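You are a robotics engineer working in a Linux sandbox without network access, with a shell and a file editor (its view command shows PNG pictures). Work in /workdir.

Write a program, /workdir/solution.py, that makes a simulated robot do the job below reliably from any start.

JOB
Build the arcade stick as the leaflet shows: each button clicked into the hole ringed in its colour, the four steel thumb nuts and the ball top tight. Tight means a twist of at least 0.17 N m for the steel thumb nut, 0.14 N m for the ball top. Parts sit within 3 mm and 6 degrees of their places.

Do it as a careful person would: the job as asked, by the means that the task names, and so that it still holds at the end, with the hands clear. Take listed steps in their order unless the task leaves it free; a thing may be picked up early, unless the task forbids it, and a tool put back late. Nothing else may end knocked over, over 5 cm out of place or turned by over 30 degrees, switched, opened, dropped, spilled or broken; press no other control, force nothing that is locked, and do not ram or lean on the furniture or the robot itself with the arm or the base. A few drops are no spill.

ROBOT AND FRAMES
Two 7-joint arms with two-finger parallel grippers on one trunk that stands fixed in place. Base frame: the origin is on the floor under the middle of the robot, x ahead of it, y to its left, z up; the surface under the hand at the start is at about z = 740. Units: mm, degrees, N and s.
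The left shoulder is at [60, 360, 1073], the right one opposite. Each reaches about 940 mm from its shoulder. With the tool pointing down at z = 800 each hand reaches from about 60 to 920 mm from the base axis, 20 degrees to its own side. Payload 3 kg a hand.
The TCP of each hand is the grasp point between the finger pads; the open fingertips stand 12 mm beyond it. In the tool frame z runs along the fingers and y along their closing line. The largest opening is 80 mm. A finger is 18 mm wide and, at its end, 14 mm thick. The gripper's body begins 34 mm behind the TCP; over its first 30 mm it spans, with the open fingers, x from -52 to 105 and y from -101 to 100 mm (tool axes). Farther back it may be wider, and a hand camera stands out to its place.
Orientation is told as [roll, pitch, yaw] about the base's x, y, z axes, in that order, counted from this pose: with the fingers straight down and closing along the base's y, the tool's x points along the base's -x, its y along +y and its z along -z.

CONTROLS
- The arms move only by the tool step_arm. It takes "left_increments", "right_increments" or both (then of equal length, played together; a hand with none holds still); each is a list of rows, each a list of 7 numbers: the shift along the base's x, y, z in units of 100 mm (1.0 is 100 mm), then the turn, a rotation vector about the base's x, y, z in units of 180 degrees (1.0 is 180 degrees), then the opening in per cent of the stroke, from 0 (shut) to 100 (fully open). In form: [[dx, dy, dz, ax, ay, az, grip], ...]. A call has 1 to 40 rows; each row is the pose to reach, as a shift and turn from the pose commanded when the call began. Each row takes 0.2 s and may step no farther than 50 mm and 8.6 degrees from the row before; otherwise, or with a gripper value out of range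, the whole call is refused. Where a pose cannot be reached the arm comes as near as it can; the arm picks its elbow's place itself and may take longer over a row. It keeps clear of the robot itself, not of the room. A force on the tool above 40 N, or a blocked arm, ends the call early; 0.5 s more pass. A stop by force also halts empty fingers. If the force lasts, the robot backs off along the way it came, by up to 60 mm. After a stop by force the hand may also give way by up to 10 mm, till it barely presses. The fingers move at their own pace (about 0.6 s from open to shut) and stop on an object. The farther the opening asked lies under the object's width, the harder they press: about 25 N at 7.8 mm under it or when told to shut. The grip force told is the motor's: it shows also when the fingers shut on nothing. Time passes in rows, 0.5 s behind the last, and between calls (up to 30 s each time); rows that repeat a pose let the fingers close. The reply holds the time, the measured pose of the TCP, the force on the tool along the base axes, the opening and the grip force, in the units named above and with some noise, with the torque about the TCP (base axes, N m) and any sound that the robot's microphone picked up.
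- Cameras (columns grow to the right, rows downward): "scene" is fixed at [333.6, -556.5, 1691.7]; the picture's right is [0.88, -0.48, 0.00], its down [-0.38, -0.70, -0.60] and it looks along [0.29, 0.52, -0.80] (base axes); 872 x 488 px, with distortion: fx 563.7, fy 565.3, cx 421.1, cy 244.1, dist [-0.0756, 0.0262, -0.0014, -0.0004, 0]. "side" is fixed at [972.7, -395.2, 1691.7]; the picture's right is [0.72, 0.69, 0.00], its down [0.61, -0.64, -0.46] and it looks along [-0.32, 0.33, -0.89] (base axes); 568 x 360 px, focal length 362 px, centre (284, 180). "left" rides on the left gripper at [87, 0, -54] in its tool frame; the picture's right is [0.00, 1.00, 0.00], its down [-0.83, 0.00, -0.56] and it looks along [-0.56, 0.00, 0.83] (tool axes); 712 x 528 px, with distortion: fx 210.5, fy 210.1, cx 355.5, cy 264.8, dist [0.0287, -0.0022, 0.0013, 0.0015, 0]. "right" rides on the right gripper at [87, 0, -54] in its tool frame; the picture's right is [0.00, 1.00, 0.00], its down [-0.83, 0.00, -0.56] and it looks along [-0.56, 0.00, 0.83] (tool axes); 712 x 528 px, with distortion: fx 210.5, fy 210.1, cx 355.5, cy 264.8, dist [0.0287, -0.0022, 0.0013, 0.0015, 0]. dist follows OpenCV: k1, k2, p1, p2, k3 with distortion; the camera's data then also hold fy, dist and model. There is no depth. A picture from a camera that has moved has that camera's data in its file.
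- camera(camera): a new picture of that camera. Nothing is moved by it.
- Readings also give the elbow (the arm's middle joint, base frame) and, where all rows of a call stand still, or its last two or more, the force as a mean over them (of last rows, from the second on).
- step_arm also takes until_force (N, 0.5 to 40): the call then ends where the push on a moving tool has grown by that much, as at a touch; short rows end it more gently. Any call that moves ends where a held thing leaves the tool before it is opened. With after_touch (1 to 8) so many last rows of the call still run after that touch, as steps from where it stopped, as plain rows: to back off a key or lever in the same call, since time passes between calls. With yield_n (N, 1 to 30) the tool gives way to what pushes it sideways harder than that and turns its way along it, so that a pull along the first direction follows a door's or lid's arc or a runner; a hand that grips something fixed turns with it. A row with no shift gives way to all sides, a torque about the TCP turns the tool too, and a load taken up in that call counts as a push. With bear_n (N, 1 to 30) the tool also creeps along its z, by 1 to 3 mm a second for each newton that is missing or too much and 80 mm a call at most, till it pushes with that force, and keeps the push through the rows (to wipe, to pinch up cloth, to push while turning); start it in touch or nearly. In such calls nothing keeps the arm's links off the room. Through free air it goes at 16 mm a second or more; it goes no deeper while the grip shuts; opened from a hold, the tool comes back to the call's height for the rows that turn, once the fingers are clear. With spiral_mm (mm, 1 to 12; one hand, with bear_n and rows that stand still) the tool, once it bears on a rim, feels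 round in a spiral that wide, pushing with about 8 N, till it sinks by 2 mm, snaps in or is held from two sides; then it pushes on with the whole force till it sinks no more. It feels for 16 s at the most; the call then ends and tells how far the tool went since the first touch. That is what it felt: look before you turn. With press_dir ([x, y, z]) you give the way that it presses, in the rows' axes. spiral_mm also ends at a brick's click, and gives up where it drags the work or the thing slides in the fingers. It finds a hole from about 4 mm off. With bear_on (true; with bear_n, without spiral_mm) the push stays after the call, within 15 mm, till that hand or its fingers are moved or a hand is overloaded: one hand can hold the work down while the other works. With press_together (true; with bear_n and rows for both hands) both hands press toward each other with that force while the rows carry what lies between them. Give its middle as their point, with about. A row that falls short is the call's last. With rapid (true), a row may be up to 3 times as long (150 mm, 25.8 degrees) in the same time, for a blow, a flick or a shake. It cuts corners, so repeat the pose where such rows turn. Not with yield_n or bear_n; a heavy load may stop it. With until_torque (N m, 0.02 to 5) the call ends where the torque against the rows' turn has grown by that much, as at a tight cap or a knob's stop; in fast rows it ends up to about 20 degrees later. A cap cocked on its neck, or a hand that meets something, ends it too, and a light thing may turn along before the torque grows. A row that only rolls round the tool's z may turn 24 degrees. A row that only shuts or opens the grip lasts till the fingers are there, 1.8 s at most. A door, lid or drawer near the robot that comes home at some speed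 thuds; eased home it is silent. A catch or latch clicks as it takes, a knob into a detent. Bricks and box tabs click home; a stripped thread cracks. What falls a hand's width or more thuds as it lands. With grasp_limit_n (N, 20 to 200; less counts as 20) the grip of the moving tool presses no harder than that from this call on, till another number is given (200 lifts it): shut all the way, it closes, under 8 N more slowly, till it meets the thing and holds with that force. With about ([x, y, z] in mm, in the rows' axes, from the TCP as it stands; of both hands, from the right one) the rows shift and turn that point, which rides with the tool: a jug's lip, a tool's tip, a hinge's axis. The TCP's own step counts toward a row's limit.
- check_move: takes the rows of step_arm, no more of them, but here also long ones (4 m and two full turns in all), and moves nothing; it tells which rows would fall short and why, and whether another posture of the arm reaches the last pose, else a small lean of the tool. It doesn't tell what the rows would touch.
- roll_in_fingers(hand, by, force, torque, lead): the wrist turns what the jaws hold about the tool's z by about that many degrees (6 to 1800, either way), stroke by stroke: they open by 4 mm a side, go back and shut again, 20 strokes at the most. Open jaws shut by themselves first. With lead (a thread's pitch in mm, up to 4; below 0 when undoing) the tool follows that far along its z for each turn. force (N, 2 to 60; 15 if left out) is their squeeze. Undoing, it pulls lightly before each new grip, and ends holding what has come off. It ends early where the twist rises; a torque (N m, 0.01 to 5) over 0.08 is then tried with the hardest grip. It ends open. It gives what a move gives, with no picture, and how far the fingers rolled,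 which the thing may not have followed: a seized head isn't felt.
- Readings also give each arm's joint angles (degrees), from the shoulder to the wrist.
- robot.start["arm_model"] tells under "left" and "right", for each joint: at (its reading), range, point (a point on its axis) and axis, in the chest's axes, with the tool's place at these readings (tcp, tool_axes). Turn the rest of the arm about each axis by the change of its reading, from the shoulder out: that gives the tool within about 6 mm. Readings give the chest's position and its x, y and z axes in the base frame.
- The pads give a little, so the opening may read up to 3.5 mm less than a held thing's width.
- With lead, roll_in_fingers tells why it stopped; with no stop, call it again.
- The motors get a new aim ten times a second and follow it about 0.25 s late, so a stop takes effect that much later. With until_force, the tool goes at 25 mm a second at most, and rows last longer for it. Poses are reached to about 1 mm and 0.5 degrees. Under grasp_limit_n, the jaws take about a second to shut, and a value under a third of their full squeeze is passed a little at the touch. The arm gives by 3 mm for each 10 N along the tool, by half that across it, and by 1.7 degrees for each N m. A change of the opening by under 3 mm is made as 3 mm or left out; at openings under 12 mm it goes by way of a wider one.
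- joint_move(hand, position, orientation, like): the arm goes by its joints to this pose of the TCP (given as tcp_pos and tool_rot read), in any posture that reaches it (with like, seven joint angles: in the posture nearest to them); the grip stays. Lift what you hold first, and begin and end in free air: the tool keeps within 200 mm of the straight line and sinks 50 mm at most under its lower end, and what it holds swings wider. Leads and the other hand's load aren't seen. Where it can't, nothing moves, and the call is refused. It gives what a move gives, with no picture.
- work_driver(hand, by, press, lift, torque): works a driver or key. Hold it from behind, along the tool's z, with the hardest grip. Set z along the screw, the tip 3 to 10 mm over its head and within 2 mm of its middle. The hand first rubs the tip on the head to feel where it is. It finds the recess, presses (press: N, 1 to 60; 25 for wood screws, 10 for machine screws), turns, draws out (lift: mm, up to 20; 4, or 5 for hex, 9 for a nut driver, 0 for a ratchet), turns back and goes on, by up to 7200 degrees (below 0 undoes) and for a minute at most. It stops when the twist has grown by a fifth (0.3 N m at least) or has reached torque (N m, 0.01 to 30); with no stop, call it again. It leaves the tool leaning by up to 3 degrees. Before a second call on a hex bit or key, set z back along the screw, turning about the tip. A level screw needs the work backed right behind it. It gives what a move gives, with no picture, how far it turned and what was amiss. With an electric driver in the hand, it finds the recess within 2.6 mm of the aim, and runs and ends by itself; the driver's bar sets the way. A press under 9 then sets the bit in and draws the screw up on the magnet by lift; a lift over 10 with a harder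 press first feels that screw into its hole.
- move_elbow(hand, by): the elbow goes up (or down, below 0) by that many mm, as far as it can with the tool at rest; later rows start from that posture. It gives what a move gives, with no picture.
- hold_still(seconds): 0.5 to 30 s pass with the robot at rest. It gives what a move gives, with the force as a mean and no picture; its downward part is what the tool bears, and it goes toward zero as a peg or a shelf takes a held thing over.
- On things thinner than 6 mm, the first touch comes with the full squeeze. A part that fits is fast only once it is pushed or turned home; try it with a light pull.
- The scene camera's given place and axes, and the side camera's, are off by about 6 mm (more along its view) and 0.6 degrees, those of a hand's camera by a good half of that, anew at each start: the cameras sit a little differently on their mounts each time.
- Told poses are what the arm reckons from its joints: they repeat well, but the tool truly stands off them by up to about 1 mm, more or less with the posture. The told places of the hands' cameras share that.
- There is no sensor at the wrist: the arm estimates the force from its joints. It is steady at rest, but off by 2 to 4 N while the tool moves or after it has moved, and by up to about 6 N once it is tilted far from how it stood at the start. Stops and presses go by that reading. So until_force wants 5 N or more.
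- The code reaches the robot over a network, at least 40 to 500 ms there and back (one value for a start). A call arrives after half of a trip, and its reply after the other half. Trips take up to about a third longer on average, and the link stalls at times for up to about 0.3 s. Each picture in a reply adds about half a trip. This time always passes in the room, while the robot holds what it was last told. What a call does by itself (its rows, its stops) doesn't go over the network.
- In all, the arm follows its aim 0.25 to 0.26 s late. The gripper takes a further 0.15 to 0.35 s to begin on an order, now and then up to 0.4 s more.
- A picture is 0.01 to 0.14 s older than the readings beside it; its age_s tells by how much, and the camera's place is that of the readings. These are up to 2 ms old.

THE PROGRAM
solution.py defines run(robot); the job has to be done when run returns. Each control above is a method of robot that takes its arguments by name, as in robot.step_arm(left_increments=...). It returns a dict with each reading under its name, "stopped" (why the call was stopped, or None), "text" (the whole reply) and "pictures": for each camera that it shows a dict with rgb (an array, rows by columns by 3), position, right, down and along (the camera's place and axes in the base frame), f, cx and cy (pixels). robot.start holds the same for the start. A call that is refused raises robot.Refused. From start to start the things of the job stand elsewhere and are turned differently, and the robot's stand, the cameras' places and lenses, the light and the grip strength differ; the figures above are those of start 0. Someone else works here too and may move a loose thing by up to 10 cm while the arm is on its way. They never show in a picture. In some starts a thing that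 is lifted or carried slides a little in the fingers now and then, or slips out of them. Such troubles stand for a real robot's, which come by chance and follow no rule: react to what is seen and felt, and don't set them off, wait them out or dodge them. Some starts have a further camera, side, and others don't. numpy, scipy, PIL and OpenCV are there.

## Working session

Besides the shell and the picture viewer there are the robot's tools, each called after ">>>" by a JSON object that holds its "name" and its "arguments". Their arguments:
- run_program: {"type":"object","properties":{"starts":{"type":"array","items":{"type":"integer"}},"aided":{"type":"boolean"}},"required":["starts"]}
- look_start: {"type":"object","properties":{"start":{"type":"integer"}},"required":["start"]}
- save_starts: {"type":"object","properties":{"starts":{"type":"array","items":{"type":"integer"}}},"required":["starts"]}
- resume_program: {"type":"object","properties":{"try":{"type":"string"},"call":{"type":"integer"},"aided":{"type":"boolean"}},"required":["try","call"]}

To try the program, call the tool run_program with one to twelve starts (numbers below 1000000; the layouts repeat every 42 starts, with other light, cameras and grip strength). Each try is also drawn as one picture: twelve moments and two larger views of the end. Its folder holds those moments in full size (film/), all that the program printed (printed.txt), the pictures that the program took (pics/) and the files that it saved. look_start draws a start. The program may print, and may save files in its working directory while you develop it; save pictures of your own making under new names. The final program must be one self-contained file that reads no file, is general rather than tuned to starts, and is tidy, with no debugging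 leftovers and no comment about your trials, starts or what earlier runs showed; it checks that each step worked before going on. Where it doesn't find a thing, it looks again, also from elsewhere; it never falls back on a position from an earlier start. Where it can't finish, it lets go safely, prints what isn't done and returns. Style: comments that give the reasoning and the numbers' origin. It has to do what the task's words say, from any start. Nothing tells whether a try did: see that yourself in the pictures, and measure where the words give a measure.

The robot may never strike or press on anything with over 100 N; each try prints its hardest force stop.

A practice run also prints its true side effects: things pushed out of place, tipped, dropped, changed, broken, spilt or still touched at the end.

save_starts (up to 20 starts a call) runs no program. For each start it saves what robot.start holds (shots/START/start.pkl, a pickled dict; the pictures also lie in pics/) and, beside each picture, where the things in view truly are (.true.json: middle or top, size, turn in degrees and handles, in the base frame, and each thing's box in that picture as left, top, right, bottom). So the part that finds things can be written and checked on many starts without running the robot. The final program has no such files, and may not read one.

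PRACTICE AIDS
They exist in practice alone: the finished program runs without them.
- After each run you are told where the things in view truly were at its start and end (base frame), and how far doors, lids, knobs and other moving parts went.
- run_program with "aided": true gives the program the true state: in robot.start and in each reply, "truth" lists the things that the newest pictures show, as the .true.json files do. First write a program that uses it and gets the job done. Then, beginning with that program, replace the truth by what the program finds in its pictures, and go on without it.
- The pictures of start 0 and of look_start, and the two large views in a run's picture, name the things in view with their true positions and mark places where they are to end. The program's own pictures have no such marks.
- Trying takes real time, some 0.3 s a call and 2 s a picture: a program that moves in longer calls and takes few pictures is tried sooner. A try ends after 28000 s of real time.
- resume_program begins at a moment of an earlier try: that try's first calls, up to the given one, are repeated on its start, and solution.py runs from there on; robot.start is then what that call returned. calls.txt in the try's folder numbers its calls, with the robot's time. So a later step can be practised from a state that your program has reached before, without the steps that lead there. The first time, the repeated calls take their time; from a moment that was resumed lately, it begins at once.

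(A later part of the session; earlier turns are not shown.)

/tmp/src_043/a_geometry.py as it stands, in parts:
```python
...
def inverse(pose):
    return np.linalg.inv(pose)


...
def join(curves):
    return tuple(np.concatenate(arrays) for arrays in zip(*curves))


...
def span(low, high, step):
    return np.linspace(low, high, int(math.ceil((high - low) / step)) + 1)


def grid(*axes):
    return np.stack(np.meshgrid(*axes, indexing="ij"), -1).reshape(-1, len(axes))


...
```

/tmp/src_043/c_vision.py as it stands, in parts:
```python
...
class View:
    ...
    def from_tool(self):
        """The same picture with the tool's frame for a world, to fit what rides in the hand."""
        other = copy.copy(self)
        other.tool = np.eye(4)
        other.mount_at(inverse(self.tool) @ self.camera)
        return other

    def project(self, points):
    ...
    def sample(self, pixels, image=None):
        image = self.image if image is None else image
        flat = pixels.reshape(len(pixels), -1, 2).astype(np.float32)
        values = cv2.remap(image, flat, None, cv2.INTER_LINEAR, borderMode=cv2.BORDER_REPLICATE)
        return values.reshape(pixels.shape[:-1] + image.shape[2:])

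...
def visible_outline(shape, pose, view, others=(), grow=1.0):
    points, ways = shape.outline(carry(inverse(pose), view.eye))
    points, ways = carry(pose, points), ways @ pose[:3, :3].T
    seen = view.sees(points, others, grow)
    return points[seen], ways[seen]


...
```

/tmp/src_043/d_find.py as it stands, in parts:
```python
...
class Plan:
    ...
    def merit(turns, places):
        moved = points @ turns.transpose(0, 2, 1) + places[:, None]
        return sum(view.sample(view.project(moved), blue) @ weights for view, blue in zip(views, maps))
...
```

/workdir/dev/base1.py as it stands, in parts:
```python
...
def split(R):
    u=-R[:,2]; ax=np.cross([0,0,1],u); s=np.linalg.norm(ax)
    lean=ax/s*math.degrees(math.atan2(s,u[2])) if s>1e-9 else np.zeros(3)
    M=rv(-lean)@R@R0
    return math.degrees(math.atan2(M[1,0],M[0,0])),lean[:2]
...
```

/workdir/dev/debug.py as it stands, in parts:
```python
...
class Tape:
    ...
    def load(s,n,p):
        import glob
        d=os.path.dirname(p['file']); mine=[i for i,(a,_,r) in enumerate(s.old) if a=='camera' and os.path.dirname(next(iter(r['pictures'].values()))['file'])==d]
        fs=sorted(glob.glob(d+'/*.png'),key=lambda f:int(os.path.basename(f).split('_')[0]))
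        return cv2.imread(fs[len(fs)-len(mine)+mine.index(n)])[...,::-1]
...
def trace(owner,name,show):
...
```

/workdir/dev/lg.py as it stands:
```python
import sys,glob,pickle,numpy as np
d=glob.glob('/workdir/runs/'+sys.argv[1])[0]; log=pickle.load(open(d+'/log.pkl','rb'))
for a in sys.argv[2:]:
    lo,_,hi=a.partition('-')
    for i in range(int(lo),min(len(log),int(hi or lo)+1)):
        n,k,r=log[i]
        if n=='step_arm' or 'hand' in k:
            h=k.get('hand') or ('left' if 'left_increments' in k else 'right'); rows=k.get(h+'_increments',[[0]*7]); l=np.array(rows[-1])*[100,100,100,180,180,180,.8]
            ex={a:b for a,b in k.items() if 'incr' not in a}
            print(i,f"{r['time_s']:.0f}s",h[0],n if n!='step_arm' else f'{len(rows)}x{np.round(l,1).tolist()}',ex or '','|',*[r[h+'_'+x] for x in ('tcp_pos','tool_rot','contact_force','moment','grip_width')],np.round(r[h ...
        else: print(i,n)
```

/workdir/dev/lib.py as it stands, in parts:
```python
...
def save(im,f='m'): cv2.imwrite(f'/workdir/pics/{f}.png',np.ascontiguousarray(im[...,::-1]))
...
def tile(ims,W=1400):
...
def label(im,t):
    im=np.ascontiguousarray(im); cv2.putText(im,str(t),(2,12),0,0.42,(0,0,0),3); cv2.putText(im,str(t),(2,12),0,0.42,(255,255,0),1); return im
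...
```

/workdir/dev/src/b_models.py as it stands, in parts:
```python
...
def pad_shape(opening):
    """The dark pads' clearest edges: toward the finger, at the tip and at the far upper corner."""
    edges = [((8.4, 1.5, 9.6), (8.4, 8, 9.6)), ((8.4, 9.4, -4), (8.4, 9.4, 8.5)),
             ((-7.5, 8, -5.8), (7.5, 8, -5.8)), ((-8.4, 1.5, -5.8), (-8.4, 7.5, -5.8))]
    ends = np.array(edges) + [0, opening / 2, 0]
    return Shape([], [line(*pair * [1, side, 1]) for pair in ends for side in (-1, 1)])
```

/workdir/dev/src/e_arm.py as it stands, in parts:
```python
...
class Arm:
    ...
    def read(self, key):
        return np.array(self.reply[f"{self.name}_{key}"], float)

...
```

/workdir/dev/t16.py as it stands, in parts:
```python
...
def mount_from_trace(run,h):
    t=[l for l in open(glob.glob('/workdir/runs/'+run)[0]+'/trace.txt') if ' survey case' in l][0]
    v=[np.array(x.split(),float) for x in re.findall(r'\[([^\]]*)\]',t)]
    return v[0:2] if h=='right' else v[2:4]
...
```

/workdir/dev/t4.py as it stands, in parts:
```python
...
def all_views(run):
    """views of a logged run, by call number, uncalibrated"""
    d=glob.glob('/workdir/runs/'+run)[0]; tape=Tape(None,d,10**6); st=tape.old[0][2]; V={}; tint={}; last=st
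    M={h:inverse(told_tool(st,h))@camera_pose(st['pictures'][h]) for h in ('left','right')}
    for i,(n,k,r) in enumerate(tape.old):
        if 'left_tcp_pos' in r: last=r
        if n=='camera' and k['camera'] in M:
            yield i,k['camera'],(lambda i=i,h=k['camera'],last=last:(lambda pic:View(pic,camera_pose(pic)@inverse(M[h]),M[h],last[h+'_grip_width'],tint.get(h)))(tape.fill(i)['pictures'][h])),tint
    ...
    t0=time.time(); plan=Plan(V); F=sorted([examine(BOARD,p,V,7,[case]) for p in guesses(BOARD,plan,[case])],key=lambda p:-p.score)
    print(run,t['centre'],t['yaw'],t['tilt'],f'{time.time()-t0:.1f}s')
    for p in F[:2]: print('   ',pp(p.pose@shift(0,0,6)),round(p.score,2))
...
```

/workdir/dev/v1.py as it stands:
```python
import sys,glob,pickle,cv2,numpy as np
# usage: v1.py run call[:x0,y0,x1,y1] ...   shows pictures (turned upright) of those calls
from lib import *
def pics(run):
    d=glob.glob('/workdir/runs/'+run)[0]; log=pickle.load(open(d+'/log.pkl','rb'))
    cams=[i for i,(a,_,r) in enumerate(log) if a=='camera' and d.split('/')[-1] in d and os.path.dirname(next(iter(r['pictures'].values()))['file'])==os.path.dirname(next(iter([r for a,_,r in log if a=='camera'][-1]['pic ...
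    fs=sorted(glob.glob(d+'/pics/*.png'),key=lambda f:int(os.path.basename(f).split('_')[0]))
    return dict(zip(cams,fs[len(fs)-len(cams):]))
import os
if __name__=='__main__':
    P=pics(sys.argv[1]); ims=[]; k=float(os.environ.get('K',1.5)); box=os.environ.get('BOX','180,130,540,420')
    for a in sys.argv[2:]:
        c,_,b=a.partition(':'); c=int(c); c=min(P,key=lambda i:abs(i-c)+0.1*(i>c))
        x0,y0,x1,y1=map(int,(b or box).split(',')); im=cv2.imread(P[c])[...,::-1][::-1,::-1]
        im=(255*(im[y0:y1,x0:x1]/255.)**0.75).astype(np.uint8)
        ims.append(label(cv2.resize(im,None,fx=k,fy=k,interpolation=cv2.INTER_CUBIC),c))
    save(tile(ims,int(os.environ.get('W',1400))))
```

View /workdir/pics/m.png

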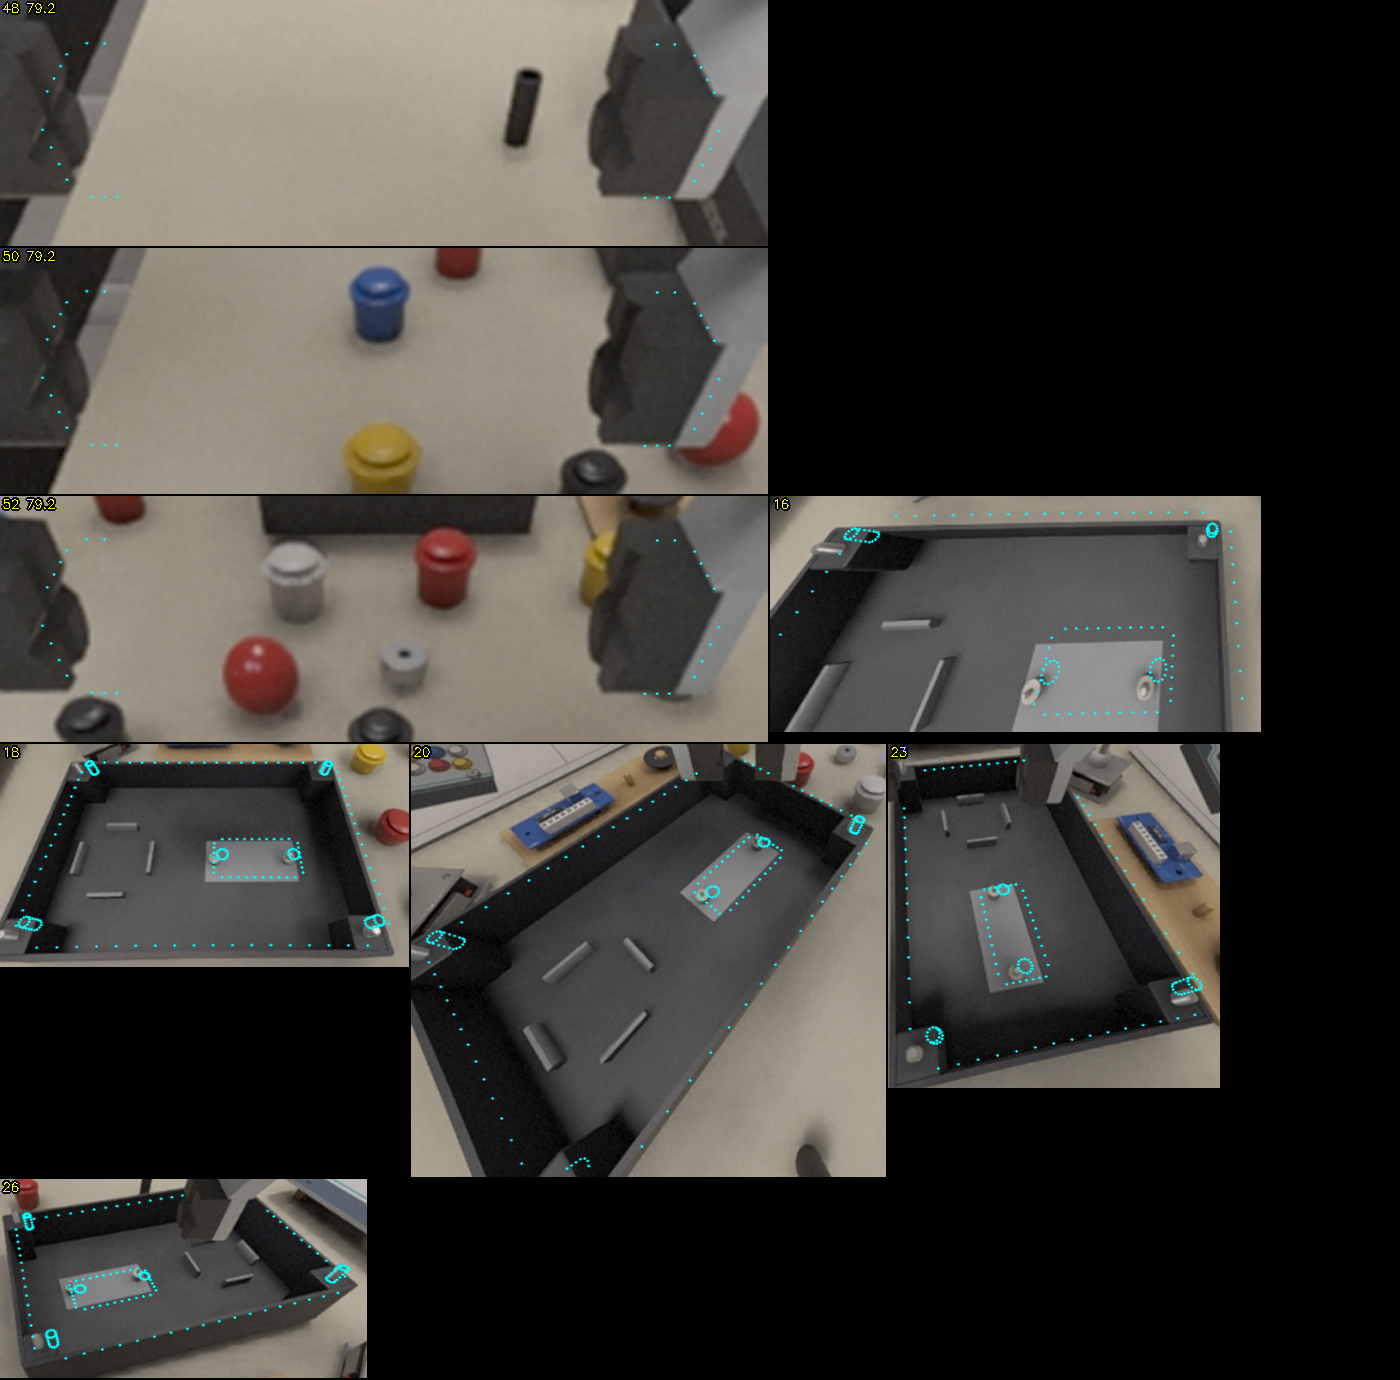

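```bash
cd /workdir/dev; ls /workdir/runs | tr '\n' ' '; cat replay.py; cat ed.py
```

```text
004_start0 005_start0 006_start0 007_start0 008_start0 009_start0 010_start0 011_start0 012_start0 013_start0 014_start0 015_start0 016_start0 017_start0 018_start0 019_start1 019_start2 019_start3 019_start4 019_start5 019_start6 020_start0 021_start0 022_start0 023_start0 024_start0 025_start10 025_start12 025_start13 025_start4 025_start41 025_start5 025_start7 025_start9 027_start0 028_start0 028_start5 029_start0 030_start0 031_start0 032_start0 033_start0 033_start41 033_start5 033_start7 034_start1 034_start13 034_start18 034_start20 034_start4 034_start41 034_start5 034_start7 035_start7 036_start7 037_start7 038_start7 039_start2 039_start5 039_start6 039_start8 040_start2 040_start5 040_start6 040_start8 041_start6 042_start2 043_start2 043_start5 043_start6 043_start8 044_start2 045_start8 046_start2 047_start8 048_start8 049_start43 049_start44 049_start45 049_start46 049_start47 049_start48 049_start50 049_start51 050_start43 051_start51 052_start43 """from replay import *; J=replay('027_start0',upto) -> Job object at that call (offline)"""
import sys,glob
sys.path.insert(0,'/workdir/dev')
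from lib import *
import lib
_g=lib.__dict__
exec(compile(open('/workdir/dev/debug.py').read(),'debug','exec'),_g)
_g['RESUME']=(None,0)
JOBS=[]; VIEWS={}
_init=Job.__init__
def _i(s,*a): _init(s,*a); JOBS.append(s)
Job.__init__=_i
_look=Arm.look
def _l(s):
    v=_look(s); VIEWS[len(_g['TAPE'].log)-1]=v; return v
Arm.look=_l
def replay(run,upto=10**6,echo=False):
    _g['ECHO']=echo; _g['TRACE'].clear(); VIEWS.clear()
    _g['run'](None,glob.glob('/workdir/runs/'+run)[0],upto); return JOBS[-1]
def trace_lines(): return _g['TRACE']
Tape=_g['Tape']
def ed(f,*pairs):
    import glob
    p=glob.glob(f'/workdir/dev/src/{f}*.py')[0] if '.' not in f else '/workdir/dev/'+f; s=open(p).read()
    for a,b in zip(pairs[::2],pairs[1::2]):
        assert s.count(a)==1,(s.count(a),a[:70]); s=s.replace(a,b)
    open(p,'w').write(s)
```

```bash
cd /workdir/dev; cat > t20.py <<'E'
from t4 import *
import pickle
D={}
for run in '034_start1 034_start13 034_start18 034_start20 034_start4 034_start41 034_start5 034_start7 039_start2 039_start6 039_start8 033_start0 049_start43 049_start44 049_start45 049_start46 049_start47 049_start48 049_start50 049_start51'.split():
    V=[]
    for i,h,f,tint in itertools.islice(all_views(run),18):
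        tint[h]=np.zeros(2); v=f(); v.hand=h; v.call=i; V.append(v)
    for hand in ('right','left'):
        W=[v for v in V if v.hand==hand][-9 if hand=='right' else -7:]; W=W[-3:]+W[:-3]
        t0=time.time(); shifts=grid(*[span(-11,11,1.0)]*3); merit=0
        for v in W:
            t=v.from_tool(); points,ways=visible_outline(pad_shape(v.opening),np.eye(4),t,grow=-9)
            normals,pixels=t.normals(points,ways)[1],t.project(points+shifts[:,None])
            c=np.linalg.norm(t.sample(pixels+1.2*normals)-t.sample(pixels-1.2*normals),axis=2); merit=merit+(c/(c+20)).mean(1)/len(W)
        k=merit.argmax(); far=np.linalg.norm(shifts-shifts[k],axis=1)>4.5; k2=np.where(far,merit,0).argmax()
        told=(inverse(W[0].tool)@W[0].camera)[:3,3]
        tr=[l for l in open(f'/workdir/runs/{run}/trace.txt') if 'survey case' in l]
        import re
        m=[np.array(x.split(),float) for x in re.findall(r'\[([^\]]*)\]',tr[0])] if tr else [0]*4
        print(run,hand,told-shifts[k],round(merit[k],2),'second',told-shifts[k2],round(merit[k2],2),'old',m[0 if hand=='right' else 2],f'{time.time()-t0:.1f}s')
E
python3 t20.py
```

```text
034_start1 right [ 86.39  -3.55 -53.55] 0.82 second [ 81.39  -1.55 -50.55] 0.57 old [ 85.82  -2.82 -53.65] 0.3s
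034_start1 left [ 86.7    1.05 -57.2 ] 0.8 second [ 90.7    0.05 -59.2 ] 0.52 old [ 87.49   0.9  -56.76] 0.2s
034_start13 right [ 82.4    0.35 -53.5 ] 0.81 second [ 78.4    2.35 -50.5 ] 0.51 old [ 82.35   0.38 -53.84] 0.3s
034_start13 left [ 87.59  -1.8  -53.15] 0.82 second [ 83.59  -0.8  -51.15] 0.51 old [ 88.03  -1.34 -53.17] 0.2s
034_start18 right [ 90.4   -0.55 -48.3 ] 0.78 second [ 86.4   -2.55 -46.3 ] 0.54 old [ 90.32  -1.43 -48.87] 0.3s
034_start18 left [ 84.7   -2.15 -56.2 ] 0.81 second [ 80.7   -3.15 -54.2 ] 0.57 old [ 84.22  -2.49 -55.88] 0.2s
034_start20 right [ 85.2  -0.5 -52.4] 0.82 second [ 81.2   0.5 -50.4] 0.49 old [ 84.79  -0.44 -52.89] 0.3s
034_start20 left [ 86.81   2.2  -50.35] 0.8 second [ 82.81   4.2  -47.35] 0.55 old [ 86.9    2.38 -50.35] 0.2s
034_start4 right [ 87.    -1.05 -57.4 ] 0.78 second [ 83.    -0.05 -54.4 ] 0.53 old [ 87.19  -0.96 -56.9 ] 0.3s
034_start4 left [ 85.7   -2.15 -50.9 ] 0.8 second [ 81.7   -3.15 -48.9 ] 0.48 old [ 85.44  -1.74 -51.3 ] 0.2s
034_start41 right [ 81.4   1.3 -54.2] 0.76 second [ 77.4   3.3 -51.2] 0.54 old [ 81.42   1.92 -53.97] 0.3s
034_start41 left [ 87.8   0.1 -52.1] 0.79 second [ 91.8  -0.9 -54.1] 0.54 old [ 88.75  -0.26 -51.99] 0.2s
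034_start5 right [ 88.     0.95 -56.2 ] 0.78 second [ 84.     1.95 -53.2 ] 0.51 old [ 87.22   0.63 -56.12] 0.3s
034_start5 left [ 80.7   0.2 -49.4] 0.82 second [ 76.7   1.2 -47.4] 0.52 old [ 80.62  -0.26 -49.29] 0.2s
034_start7 right [ 87.2  -2.  -57.3] 0.8 second [ 83.2   0.  -54.3] 0.57 old [ 87.54  -1.21 -57.21] 0.2s
034_start7 left [ 83.6  -2.  -51. ] 0.81 second [ 79.6  -3.  -48. ] 0.5 old [ 83.91  -1.97 -50.54] 0.2s
039_start2 right [ 91.2    1.45 -60.4 ] 0.77 second [ 87.2   -0.55 -57.4 ] 0.55 old [ 91.42   1.55 -59.92] 0.3s
039_start2 left [ 90.49  -1.2  -58.25] 0.76 second [ 86.49  -2.2  -56.25] 0.53 old [ 90.03  -2.01 -58.12] 0.2s
039_start6 right [ 80.1   3.1 -48.4] 0.81 second [ 76.1   5.1 -45.4] 0.45 old [ 80.19   3.18 -48.29] 0.3s
039_start6 left [ 84.49  -3.91 -52.05] 0.78 second [ 80.49  -4.91 -49.05] 0.51 old [ 84.19  -4.2  -51.98] 0.2s
039_start8 right [ 82.    -0.15 -49.8 ] 0.76 second [ 86.    -2.15 -51.8 ] 0.49 old [ 82.27  -0.96 -49.96] 0.3s
039_start8 left [ 83.8   -3.05 -51.3 ] 0.77 second [ 87.8   -4.05 -53.3 ] 0.47 old [ 84.19  -3.08 -51.5 ] 0.2s
033_start0 right [ 89.7    1.55 -57.5 ] 0.74 second [ 85.7    3.55 -54.5 ] 0.53 old [ 90.14   2.93 -57.26] 0.3s
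033_start0 left [ 80.9  -1.8 -47. ] 0.72 second [ 76.9  -0.8 -45. ] 0.46 old [ 81.33  -2.07 -47.11] 0.3s
049_start43 right [ 87.1  -0.5 -48.8] 0.84 second [ 83.1   1.5 -46.8] 0.54 old [ 86.94  -0.34 -48.97] 0.3s
049_start43 left [ 83.7   -1.24 -53.9 ] 0.8 second [ 79.7    0.76 -50.9 ] 0.5 old [ 83.25  -0.28 -54.08] 0.2s
049_start44 right [ 85.2   2.4 -54.4] 0.83 second [ 81.2   3.4 -52.4] 0.52 old [ 84.8    3.22 -54.39] 0.3s
049_start44 left [ 84.7   -1.75 -51.2 ] 0.83 second [ 80.7   -2.75 -49.2 ] 0.53 old [ 84.41  -2.19 -51.16] 0.2s
049_start45 right [ 87.2    1.75 -53.4 ] 0.78 second [ 83.2   -0.25 -50.4 ] 0.55 old [ 87.35   0.74 -52.37] 0.3s
049_start45 left [ 85.7  -1.7 -49.2] 0.77 second [ 89.7  -3.7 -51.2] 0.53 old [ 86.14  -2.03 -49.51] 0.2s
049_start46 right [ 88.2   -1.95 -55.5 ] 0.76 second [ 92.2   -2.95 -57.5 ] 0.49 old [ 88.23  -2.07 -55.7 ] 0.3s
049_start46 left [ 93.5  -1.1 -56.5] 0.75 second [ 89.5  -0.1 -54.5] 0.57 old [ 92.86   0.31 -56.07] 0.2s
049_start47 right [ 86.3    0.15 -60.4 ] 0.79 second [ 90.3   -0.85 -62.4 ] 0.52 old [ 86.59   0.4  -60.18] 0.3s
049_start47 left [ 85.6    1.15 -52.2 ] 0.76 second [ 81.6   -0.85 -50.2 ] 0.5 old [ 86.04   0.23 -52.87] 0.2s
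049_start48 right [ 83.   -6.2 -50.2] 0.74 second [ 87.   -5.2 -52.2] 0.48 old [ 92.19   1.13 -56.66] 0.3s
049_start48 left [ 82.9    1.05 -49.2 ] 0.76 second [ 78.9   -0.95 -47.2 ] 0.54 old [ 83.     0.57 -49.65] 0.2s
049_start50 right [ 88.31  -0.4  -55.45] 0.77 second [ 84.31   0.6  -53.45] 0.54 old [ 87.81  -0.73 -55.96] 0.3s
049_start50 left [ 82.6  -4.  -53.1] 0.75 second [ 86.6  -2.  -56.1] 0.51 old [ 83.44  -3.5  -53.18] 0.2s
049_start51 right [ 86.3   -1.94 -50.5 ] 0.81 second [ 82.3   -0.94 -48.5 ] 0.53 old [ 85.34  -2.23 -50.71] 0.3s
049_start51 left [ 82.7  -1.1 -55.2] 0.81 second [ 86.7  -0.1 -57.2] 0.51 old [ 83.55  -1.2  -55.22] 0.2s
```

```bash
cd /workdir/dev; cat > t21.py <<'E'
import glob,re,sys,numpy as np
for d in sorted(glob.glob('/workdir/runs/0[345]*')):
    try: L=open(d+'/trace.txt').read().split('\n')
    except: continue
    out=[];name=None;z0=None;n=0
    for l in L:
        if 'best_grasp' in l and 'none' not in l: name=l.split('best_grasp ')[1].split(' mounting')[0]; m='mounting=True' in l
        if 'pick ok' in l: n+=1
        if ' fit_held [' in l: z0=np.array(re.findall(r'\[([^\]]*)\]',l)[0].split(),float)
        if ' check_held [' in l and z0 is not None:
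            z=np.array(re.findall(r'\[([^\]]*)\]',l)[0].split(),float)
            if abs(z[2]-z0[2])>1.3: out.append(f'#{n} {name} slid {z[2]-z0[2]:.1f}')
            z0=z
        if 'STOP' in l and 'left the tool' in l: out.append(f'#{n} {name} DROP{"" if m else "(pinch)"} @{l.split()[0]}')
    if n: print(d[-12:],n,'; '.join(out))
E
python3 t21.py
```

```text
s/033_start0 5 
s/033_start7 3 
s/034_start1 2 
/034_start13 1 
/034_start18 2 
/034_start41 2 
s/034_start5 1 
s/039_start2 3 
s/039_start5 4 
s/039_start6 3 
s/039_start8 3 
s/040_start2 13 #6 thumb nut slid 1.5; #13 blue button DROP @533
s/040_start5 12 
s/040_start6 7 #7 thumb nut DROP @287
s/040_start8 21 
s/043_start2 11 
s/043_start5 7 #4 panel slid 2.4; #6 thumb nut DROP @157; #7 thumb nut DROP @215
s/043_start6 5 #5 thumb nut DROP @214
s/043_start8 26 #25 ball top slid 1.5
/049_start43 1 #1 board DROP(pinch) @57
/049_start44 22 
/049_start45 17 #10 thumb nut DROP @374; #16 white button slid 1.7; #17 blue button DROP @626
/049_start46 1 #1 board DROP(pinch) @82
/049_start47 46 #19 board DROP(pinch) @365; #21 board DROP(pinch) @423; #28 thumb nut DROP @638
/049_start48 10 
/049_start50 23 #9 thumb nut DROP @356
/049_start51 1 #1 board DROP(pinch) @57
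```

```bash
cd /workdir/dev; for a in "040_start2 533" "040_start6 287" "043_start5 157" "043_start5 215" "043_start6 214" "049_start43 57" "049_start45 374" "049_start45 626" "049_start46 82" "049_start47 365" "049_start47 423" "049_start47 638" "049_start50 356" "049_start51 57"; do set -- $a; echo "== $a"; python3 lg.py $1 $(($2-3))-$2 | grep -v camera | cut -c1-135; done
```

```text
== 040_start2 533
530 1180s r 11x[0.0, 0.0, -22.0, -0.0, 0.0, 0.0, 0.0] {'until_force': 6.0} | [614.6, 46.0, 807.1] [-0.1, 0.3, 89.0] [-0.5, 0.8, 4.5] [-
531 1182s r 7x[0.0, 0.0, -9.0, -0.0, -0.0, 0.0, 0.0] {'until_force': 18} | [614.9, 46.0, 806.0] [-0.1, 0.1, 89.0] [-4.1, -2.4, 18.6] [-
532 1185s r 4x[0.0, 0.0, 0.5, -0.0, -0.0, 0.0, 30.0]  | [614.6, 46.5, 804.9] [-0.4, 0.2, 89.2] [-4.7, -1.3, 16.7] [-0.07, 0.19, 0.08] 3
533 1186s r 4x[0.0, 0.0, 25.0, -0.0, -0.0, 0.0, 30.0]  | [614.1, 45.6, 810.2] [-0.1, 0.6, 89.1] [-0.2, 1.9, -0.6] [-0.34, -0.15, 0.0] 2
== 040_start6 287
284 563s r 4x[0.0, 0.0, 0.0, -0.0, 0.0, 0.0, 0.0]  | [688.2, -334.8, 752.7] [0.0, -0.4, 44.8] [1.7, -1.7, 1.8] [0.47, 0.09, 0.18] 21.6 
286 565s r 4x[0.0, 0.0, 25.0, -0.0, 0.0, 0.0, 0.0]  | [688.1, -335.1, 777.7] [0.0, -0.5, 44.8] [1.0, -1.3, 0.6] [0.18, -0.21, 0.06] 21.
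287 568s r 28x[-222.4, 168.1, 112.1, 0.5, 0.5, 178.0, 0.0]  | [623.9, -286.8, 890.0] [-0.1, -0.2, 96.3] [2.4, -0.2, 0.4] [0.19, 0.2, 0.
== 043_start5 157
154 291s r 11x[-0.0, -0.0, -21.5, 0.0, -0.0, 0.0, 32.0] {'until_force': 6.0} | [631.3, -299.6, 753.1] [-0.2, 0.1, 135.0] [0.8, -0.3, 0.
155 293s r 4x[0.0, 0.0, 0.0, 0.0, -0.0, 0.0, 0.0]  | [631.2, -299.5, 753.1] [-0.2, 0.1, 135.0] [1.0, -0.2, 0.4] [0.0, 0.04, 0.27] 21.6 
157 295s r 4x[0.0, 0.0, 25.0, -0.0, 0.0, 0.0, 0.0]  | [631.7, -299.6, 778.8] [-0.2, 0.1, 135.0] [0.0, -0.4, -3.0] [0.08, -0.07, -0.03] 
== 043_start5 215
212 422s r 13x[-0.8, 0.1, -0.3, 0.0, -0.0, 61.0, 0.0]  | [578.7, 112.8, 803.3] [0.0, 0.0, -62.1] [1.5, -1.8, -1.3] [0.16, 0.1, 0.03] 21
213 427s r 16x[0.8, -0.1, -0.0, -0.0, 0.0, -61.0, 31.8]  | [579.3, 112.8, 802.5] [-0.3, 0.2, -122.8] [-0.8, 1.1, 0.3] [0.18, -0.11, 0.1
214 429s r 4x[0.0, 0.0, 0.0, -0.0, -0.0, -0.0, 0.0]  | [578.8, 113.2, 802.5] [-0.1, 0.1, -123.1] [-1.4, -0.9, -1.2] [-0.01, -0.07, 0.04
215 430s r 13x[-0.8, 0.1, 0.0, 0.0, -0.0, 61.0, 50.0]  | [579.5, 112.6, 802.7] [-0.3, -0.2, 172.6] [0.7, -0.6, 0.2] [0.03, -0.09, -0.07
== 043_start6 214
211 388s r 13x[-0.8, -0.1, -0.0, -0.2, -0.3, 61.0, 50.0]  | [528.2, 112.2, 803.3] [0.3, -0.4, -58.5] [1.3, -0.1, 0.3] [0.19, -0.07, 0.2
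212 393s r 16x[0.8, 0.1, 0.0, 0.2, 0.3, -61.0, 31.4]  | [529.0, 112.5, 803.7] [0.3, 0.0, -119.1] [-1.1, 0.5, 0.7] [0.0, -0.24, 0.07] 31
213 394s r 4x[0.0, 0.0, 0.0, -0.0, 0.0, -0.0, 0.0]  | [528.7, 112.5, 803.5] [0.2, -0.1, -119.4] [-2.4, 0.2, 1.4] [0.0, -0.1, -0.01] 21.
214 396s r 13x[-0.8, -0.1, -0.0, -0.2, -0.3, 61.0, 50.0]  | [529.3, 110.5, 803.8] [0.2, -0.9, 85.1] [1.9, -0.2, 0.9] [0.22, 0.13, 0.09]
== 049_start43 57
54 110s l 4x[0.0, 0.0, 0.0, 0.0, -0.0, -0.0, 0.0]  | [725.4, 98.3, 762.8] [4.0, -0.3, -7.5] [0.7, 0.2, 0.3] [0.09, 0.03, 0.05] 34.3 [23
56 111s l 4x[0.0, 0.0, 25.0, 0.0, -0.0, -0.0, 0.0]  | [725.5, 98.5, 788.2] [4.0, -0.3, -7.5] [-0.2, -0.1, -0.5] [0.09, -0.03, 0.1] 34.3
57 115s l 22x[-366.9, 117.2, 13.3, 0.0, 0.0, -60.0, 0.0]  | [457.0, 180.5, 825.1] [3.9, -0.2, -49.7] [-1.5, 0.2, 0.4] [0.1, -0.27, 0.11
== 049_start45 374
371 969s r 11x[-0.0, -0.0, -21.5, -0.0, -0.0, -0.0, 32.0] {'until_force': 6.0} | [363.5, 140.8, 753.2] [-0.4, 0.4, 105.1] [0.3, -0.9, 2
372 971s r 4x[0.0, 0.0, 0.0, 0.0, -0.0, -0.0, 0.0]  | [363.4, 140.8, 753.2] [-0.4, 0.4, 105.1] [0.2, -0.9, 2.1] [0.03, 0.0, 0.09] 21.1 
374 974s r 4x[0.0, 0.0, 25.0, 0.0, -0.0, -0.0, 0.0]  | [363.0, 140.7, 778.3] [-0.5, 0.4, 105.1] [0.8, -1.3, 0.0] [0.13, 0.13, -0.13] 0.
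== 049_start45 626
623 1520s r 7x[-0.0, -0.0, -14.0, -0.0, -0.0, 0.0, 30.0] {'until_force': 6.0} | [451.5, -103.2, 776.7] [0.2, 0.1, 179.8] [-0.8, -1.0, 2
624 1522s r 4x[0.0, 0.0, 0.0, -0.0, -0.0, 0.0, 0.0]  | [451.5, -103.2, 777.0] [0.2, 0.1, 179.8] [-0.4, -0.9, 2.3] [0.04, -0.29, 0.01] 2
626 1525s r 4x[0.0, 0.0, 25.0, -0.0, -0.0, 0.0, 0.0]  | [450.9, -103.7, 801.3] [0.2, 0.1, 179.8] [1.0, -0.6, -0.1] [0.02, 0.01, -0.05] 
== 049_start46 82
80 165s r 7x[1.7, -17.9, 1.0, -0.0, 0.0, -0.0, 0.0]  | [724.9, -100.5, 760.6] [2.2, -4.9, 61.2] [1.0, 0.4, 1.9] [-0.07, 0.19, 0.1] 46.2
81 167s r 4x[0.0, 0.0, 25.0, -0.0, 0.0, -0.0, 0.0]  | [724.7, -100.8, 786.2] [2.2, -4.9, 61.3] [1.8, 0.6, 1.4] [-0.14, 0.18, -0.06] 46.
82 170s r 25x[-363.3, 235.5, 16.2, -9.1, -6.8, 59.8, 0.0]  | [524.7, 24.1, 829.3] [-3.3, -1.9, 93.2] [0.4, 0.8, -0.2] [-0.17, 0.14, -0.
== 049_start47 365
362 732s r 4x[0.0, 0.0, 0.0, -0.0, 0.0, 0.0, 0.0]  | [415.6, 78.2, 755.0] [0.3, 2.0, 88.8] [1.0, -0.3, 0.4] [-0.05, 0.07, 0.16] 32.9 [3
364 734s r 4x[0.0, 0.0, 25.0, -0.0, 0.0, -0.0, 0.0]  | [415.7, 78.1, 780.0] [0.3, 2.0, 88.8] [0.4, -0.6, -1.4] [0.03, -0.14, 0.12] 32.9
365 736s r 4x[-0.2, -0.3, 20.0, 0.0, -0.0, 0.0, 0.0]  | [415.6, 77.8, 799.7] [0.3, 2.0, 88.7] [0.4, -1.6, -1.6] [0.18, 0.0, 0.01] 0.0 [
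== 049_start47 423
420 842s r 10x[0.0, -0.1, -18.3, 0.0, 0.0, 0.0, 42.0] {'until_force': 6.0} | [414.6, 75.3, 755.8] [0.1, 0.4, 86.6] [0.4, -0.2, 0.7] [0.
421 844s r 4x[0.0, 0.0, 0.0, 0.0, 0.0, 0.0, 0.0]  | [414.6, 75.2, 755.6] [0.1, 0.4, 86.6] [0.4, -0.3, 0.7] [0.09, 0.01, 0.2] 32.9 [40, 
423 845s r 4x[0.0, 0.0, 25.0, -0.0, -0.0, 0.0, 0.0]  | [414.6, 75.2, 779.1] [0.1, 0.3, 86.6] [-0.7, 0.8, -0.3] [-0.16, -0.23, 0.01] 23.
== 049_start47 638
635 1309s l 4x[0.0, 0.0, 0.0, 0.0, -0.0, 0.0, 0.0]  | [414.4, 58.7, 753.4] [0.1, 0.5, -89.7] [-0.1, 0.2, -0.7] [-0.17, 0.0, 0.26] 21.7 
637 1311s l 4x[0.0, 0.0, 25.0, 0.0, 0.0, 0.0, 0.0]  | [413.7, 58.9, 778.1] [0.1, 0.5, -89.7] [0.4, -0.9, -1.9] [0.05, -0.03, 0.19] 21.7
638 1314s l 26x[305.5, 137.8, 56.7, 0.2, 0.7, 174.3, 0.0]  | [564.3, 126.4, 826.3] [-0.6, 0.8, -3.9] [-0.2, 0.0, -1.6] [-0.16, -0.14, 0
== 049_start50 356
353 732s r 4x[0.0, 0.0, 0.0, 0.0, 0.0, 0.0, 0.0]  | [362.0, 81.1, 753.4] [0.1, -0.2, 105.0] [0.3, 0.9, -1.1] [-0.24, 0.1, 0.08] 21.6 [5
355 734s r 4x[0.0, 0.0, 25.0, 0.0, 0.0, 0.0, 0.0]  | [361.4, 80.8, 778.6] [0.1, -0.2, 105.0] [-0.3, 0.6, -0.4] [-0.09, 0.0, -0.13] 21.6
356 735s r 20x[231.4, -241.7, 56.3, 0.1, -0.1, 112.9, 0.0]  | [439.4, -0.5, 797.6] [0.1, -0.3, 143.5] [0.3, 2.0, -0.5] [-0.28, 0.1, -0.
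== 049_start51 57
54 120s l 4x[0.0, 0.0, 0.0, -0.0, -0.0, 0.0, 0.0]  | [742.6, 95.5, 768.3] [-2.3, 0.2, -42.9] [2.9, 1.2, 3.5] [-0.21, 0.54, -0.1] 62.3 [
56 122s l 4x[0.0, 0.0, 25.0, 0.0, -0.0, 0.0, 0.0]  | [742.2, 95.3, 794.0] [-2.3, 0.2, -42.9] [0.9, -1.0, -0.4] [0.09, 0.29, -0.14] 62.3
57 124s l 22x[-389.3, -29.1, 10.7, -2.5, -9.8, -29.9, 0.0]  | [606.8, 88.3, 822.9] [-1.0, -2.4, -50.3] [3.3, -0.4, 2.8] [-0.02, 0.39, -
```

```bash
cd /workdir/dev; cat x9.py | head -60; python3 - <<'E'
import json,glob
f=sorted(glob.glob('/workdir/shots/1/pics/*.true.json'))[0]
for t in json.load(open(f))['things'][:16]: print({k:v for k,v in t.items() if k not in('box',)})
E
```

```text
def raw(robot):
    robot=robot.r
    st=dict(robot.start); st['pictures']={h:robot.camera(camera=h)['pictures'][h] for h in ('left','right')}
    class R:
        start=st
        def __getattr__(s,n): return getattr(robot,n)
    return robot,Arm(R(),'right'),Arm(R(),'left')
def _run(robot):
    robot,r,l=raw(robot)
    ball=float(r.read('grip_width'))<40
    if not ball: r=l
    r.opening=0; T=r.told(); print(pp(T))
    T=upright(*((593.6,68.1,846.2) if ball else (528.5,214.1,811)),yaw_of(T@DOWN))@DOWN
    def truth(tag):
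        t=robot.camera(camera=r.name).get('truth',[]); t=t['things'] if isinstance(t,dict) else t
        print(tag,[(x['name'],x['centre'],x['yaw']) for x in t if 'centre' in x and np.hypot(*(np.array(x['centre'][:2])-T[:2,3]))<12])
    truth('start')

    global ECHO; ECHO=True
    j=Job.__new__(Job); j.doubts=[]
    r.held=Part(BALL,shift(0.39,0,19.65)@DOWN); r.held_width=32.3
    seat=Seat(BALL, (*LEVER_HOLE, TIP_Z - 8), 8, 6.8, twist=0.16, squeeze=25)
    T=upright(593.6,68.1,846.2,-126.1)@DOWN
    j.start_thread(r,seat,raised(T,-8))
    g=r.grip; r.mount=r.mount
    def grip(*a,**k):
        p=r.read('tcp_pos'); w=g(*a,**k); print(p,w,r.read('finger_force'),r.read('contact_force'),r.read('moment')); 
        t=robot.camera(camera=r.name).get('truth',[]); t=t['things'] if isinstance(t,dict) else t
        print([(x['name'][:5],x['centre'],x['yaw']) for x in t if x['name'][:4] in('leve','ball','cont') or 'ball' in x['name']]); return w
    r.grip=grip
    j.screw(r,seat); print(j.doubts)
    r.move(raised(r.pose,30),pace=8,opening=60); r.look()
{'name': 'lever unit', 'centre': [738.0, 211.0, 780.0], 'size': [56.0, 56.0, 81.0], 'yaw': 7.0, 'tilt': 0, 'foot_top_z': [740.0, 821.0]}
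{'name': 'encoder board', 'centre': [741.0, 94.0, 758.0], 'size': [80.0, 36.0, 12.0], 'yaw': -10.0, 'tilt': 20, 'foot_top_z': [746.0, 769.0]}
{'name': 'shaft sleeve', 'centre': [661.0, -65.0, 757.0], 'size': [14.0, 14.0, 35.0], 'yaw': -50.0, 'tilt': 0, 'foot_top_z': [740.0, 775.0]}
{'name': 'dust washer', 'centre': [763.0, -23.0, 757.0], 'size': [38.0, 38.0, 2.0], 'yaw': -85.0, 'tilt': 0, 'foot_top_z': [756.0, 758.0]}
{'name': 'control panel', 'centre': [571.0, 371.0, 768.0], 'size': [284.0, 160.0, 4.0], 'yaw': -6.0, 'tilt': 0, 'foot_top_z': [766.0, 770.0]}
{'name': 'steel thumb nut', 'centre': [382.0, -180.0, 746.0], 'size': [22.0, 22.0, 13.0], 'yaw': -18.0, 'tilt': 0, 'foot_top_z': [740.0, 753.0]}
{'name': 'steel thumb nut', 'centre': [523.0, -238.0, 746.0], 'size': [22.0, 22.0, 13.0], 'yaw': 149.0, 'tilt': 0, 'foot_top_z': [740.0, 753.0]}
{'name': 'steel thumb nut', 'centre': [624.0, -197.0, 746.0], 'size': [22.0, 22.0, 13.0], 'yaw': -112.0, 'tilt': 0, 'foot_top_z': [740.0, 753.0]}
{'name': 'steel thumb nut', 'centre': [703.0, -224.0, 746.0], 'size': [22.0, 22.0, 13.0], 'yaw': 82.0, 'tilt': 0, 'foot_top_z': [740.0, 753.0]}
{'name': 'red arcade button', 'centre': [756.0, -177.0, 755.0], 'size': [33.0, 33.0, 30.0], 'yaw': -3.0, 'tilt': 0, 'foot_top_z': [740.0, 770.0]}
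{'name': 'yellow arcade button', 'centre': [538.0, -87.0, 755.0], 'size': [33.0, 33.0, 30.0], 'yaw': 76.0, 'tilt': 0, 'foot_top_z': [740.0, 770.0]}
{'name': 'blue arcade button', 'centre': [378.0, 52.0, 755.0], 'size': [33.0, 33.0, 30.0], 'yaw': 12.0, 'tilt': 0, 'foot_top_z': [740.0, 770.0]}
{'name': 'white arcade button', 'centre': [900.0, -200.0, 755.0], 'size': [33.0, 33.0, 30.0], 'yaw': 161.0, 'tilt': 0, 'foot_top_z': [740.0, 770.0]}
{'name': 'blue arcade button', 'centre': [435.0, -60.0, 755.0], 'size': [33.0, 33.0, 30.0], 'yaw': -102.0, 'tilt': 0, 'foot_top_z': [740.0, 770.0]}
{'name': 'white arcade button', 'centre': [663.0, -142.0, 755.0], 'size': [33.0, 33.0, 30.0], 'yaw': -46.0, 'tilt': 0, 'foot_top_z': [740.0, 770.0]}
{'name': 'red arcade button', 'centre': [732.0, -100.0, 755.0], 'size': [33.0, 33.0, 30.0], 'yaw': -121.0, 'tilt': 0, 'foot_top_z': [740.0, 770.0]}
```

```bash
cd /workdir/dev; cat > t22.py <<'E'
from v1 import *
ims=[]
for run,cs in (('049_start43',(60,62)),('049_start46',(85,87)),('049_start51',(60,62)),('049_start45',(629,631))):
    P=pics(run)
    for c in cs:
        c=min(P,key=lambda i:abs(i-c)); im=cv2.imread(P[c])[...,::-1][::-1,::-1]
        ims.append(label(cv2.resize((255*(im[60:500,56:656]/255.)**0.75).astype(np.uint8),None,fx=0.58,fy=0.58,interpolation=cv2.INTER_AREA),f'{run} {c}'))
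save(tile(ims))
E
python3 t22.py
```

```text
(no output)
```

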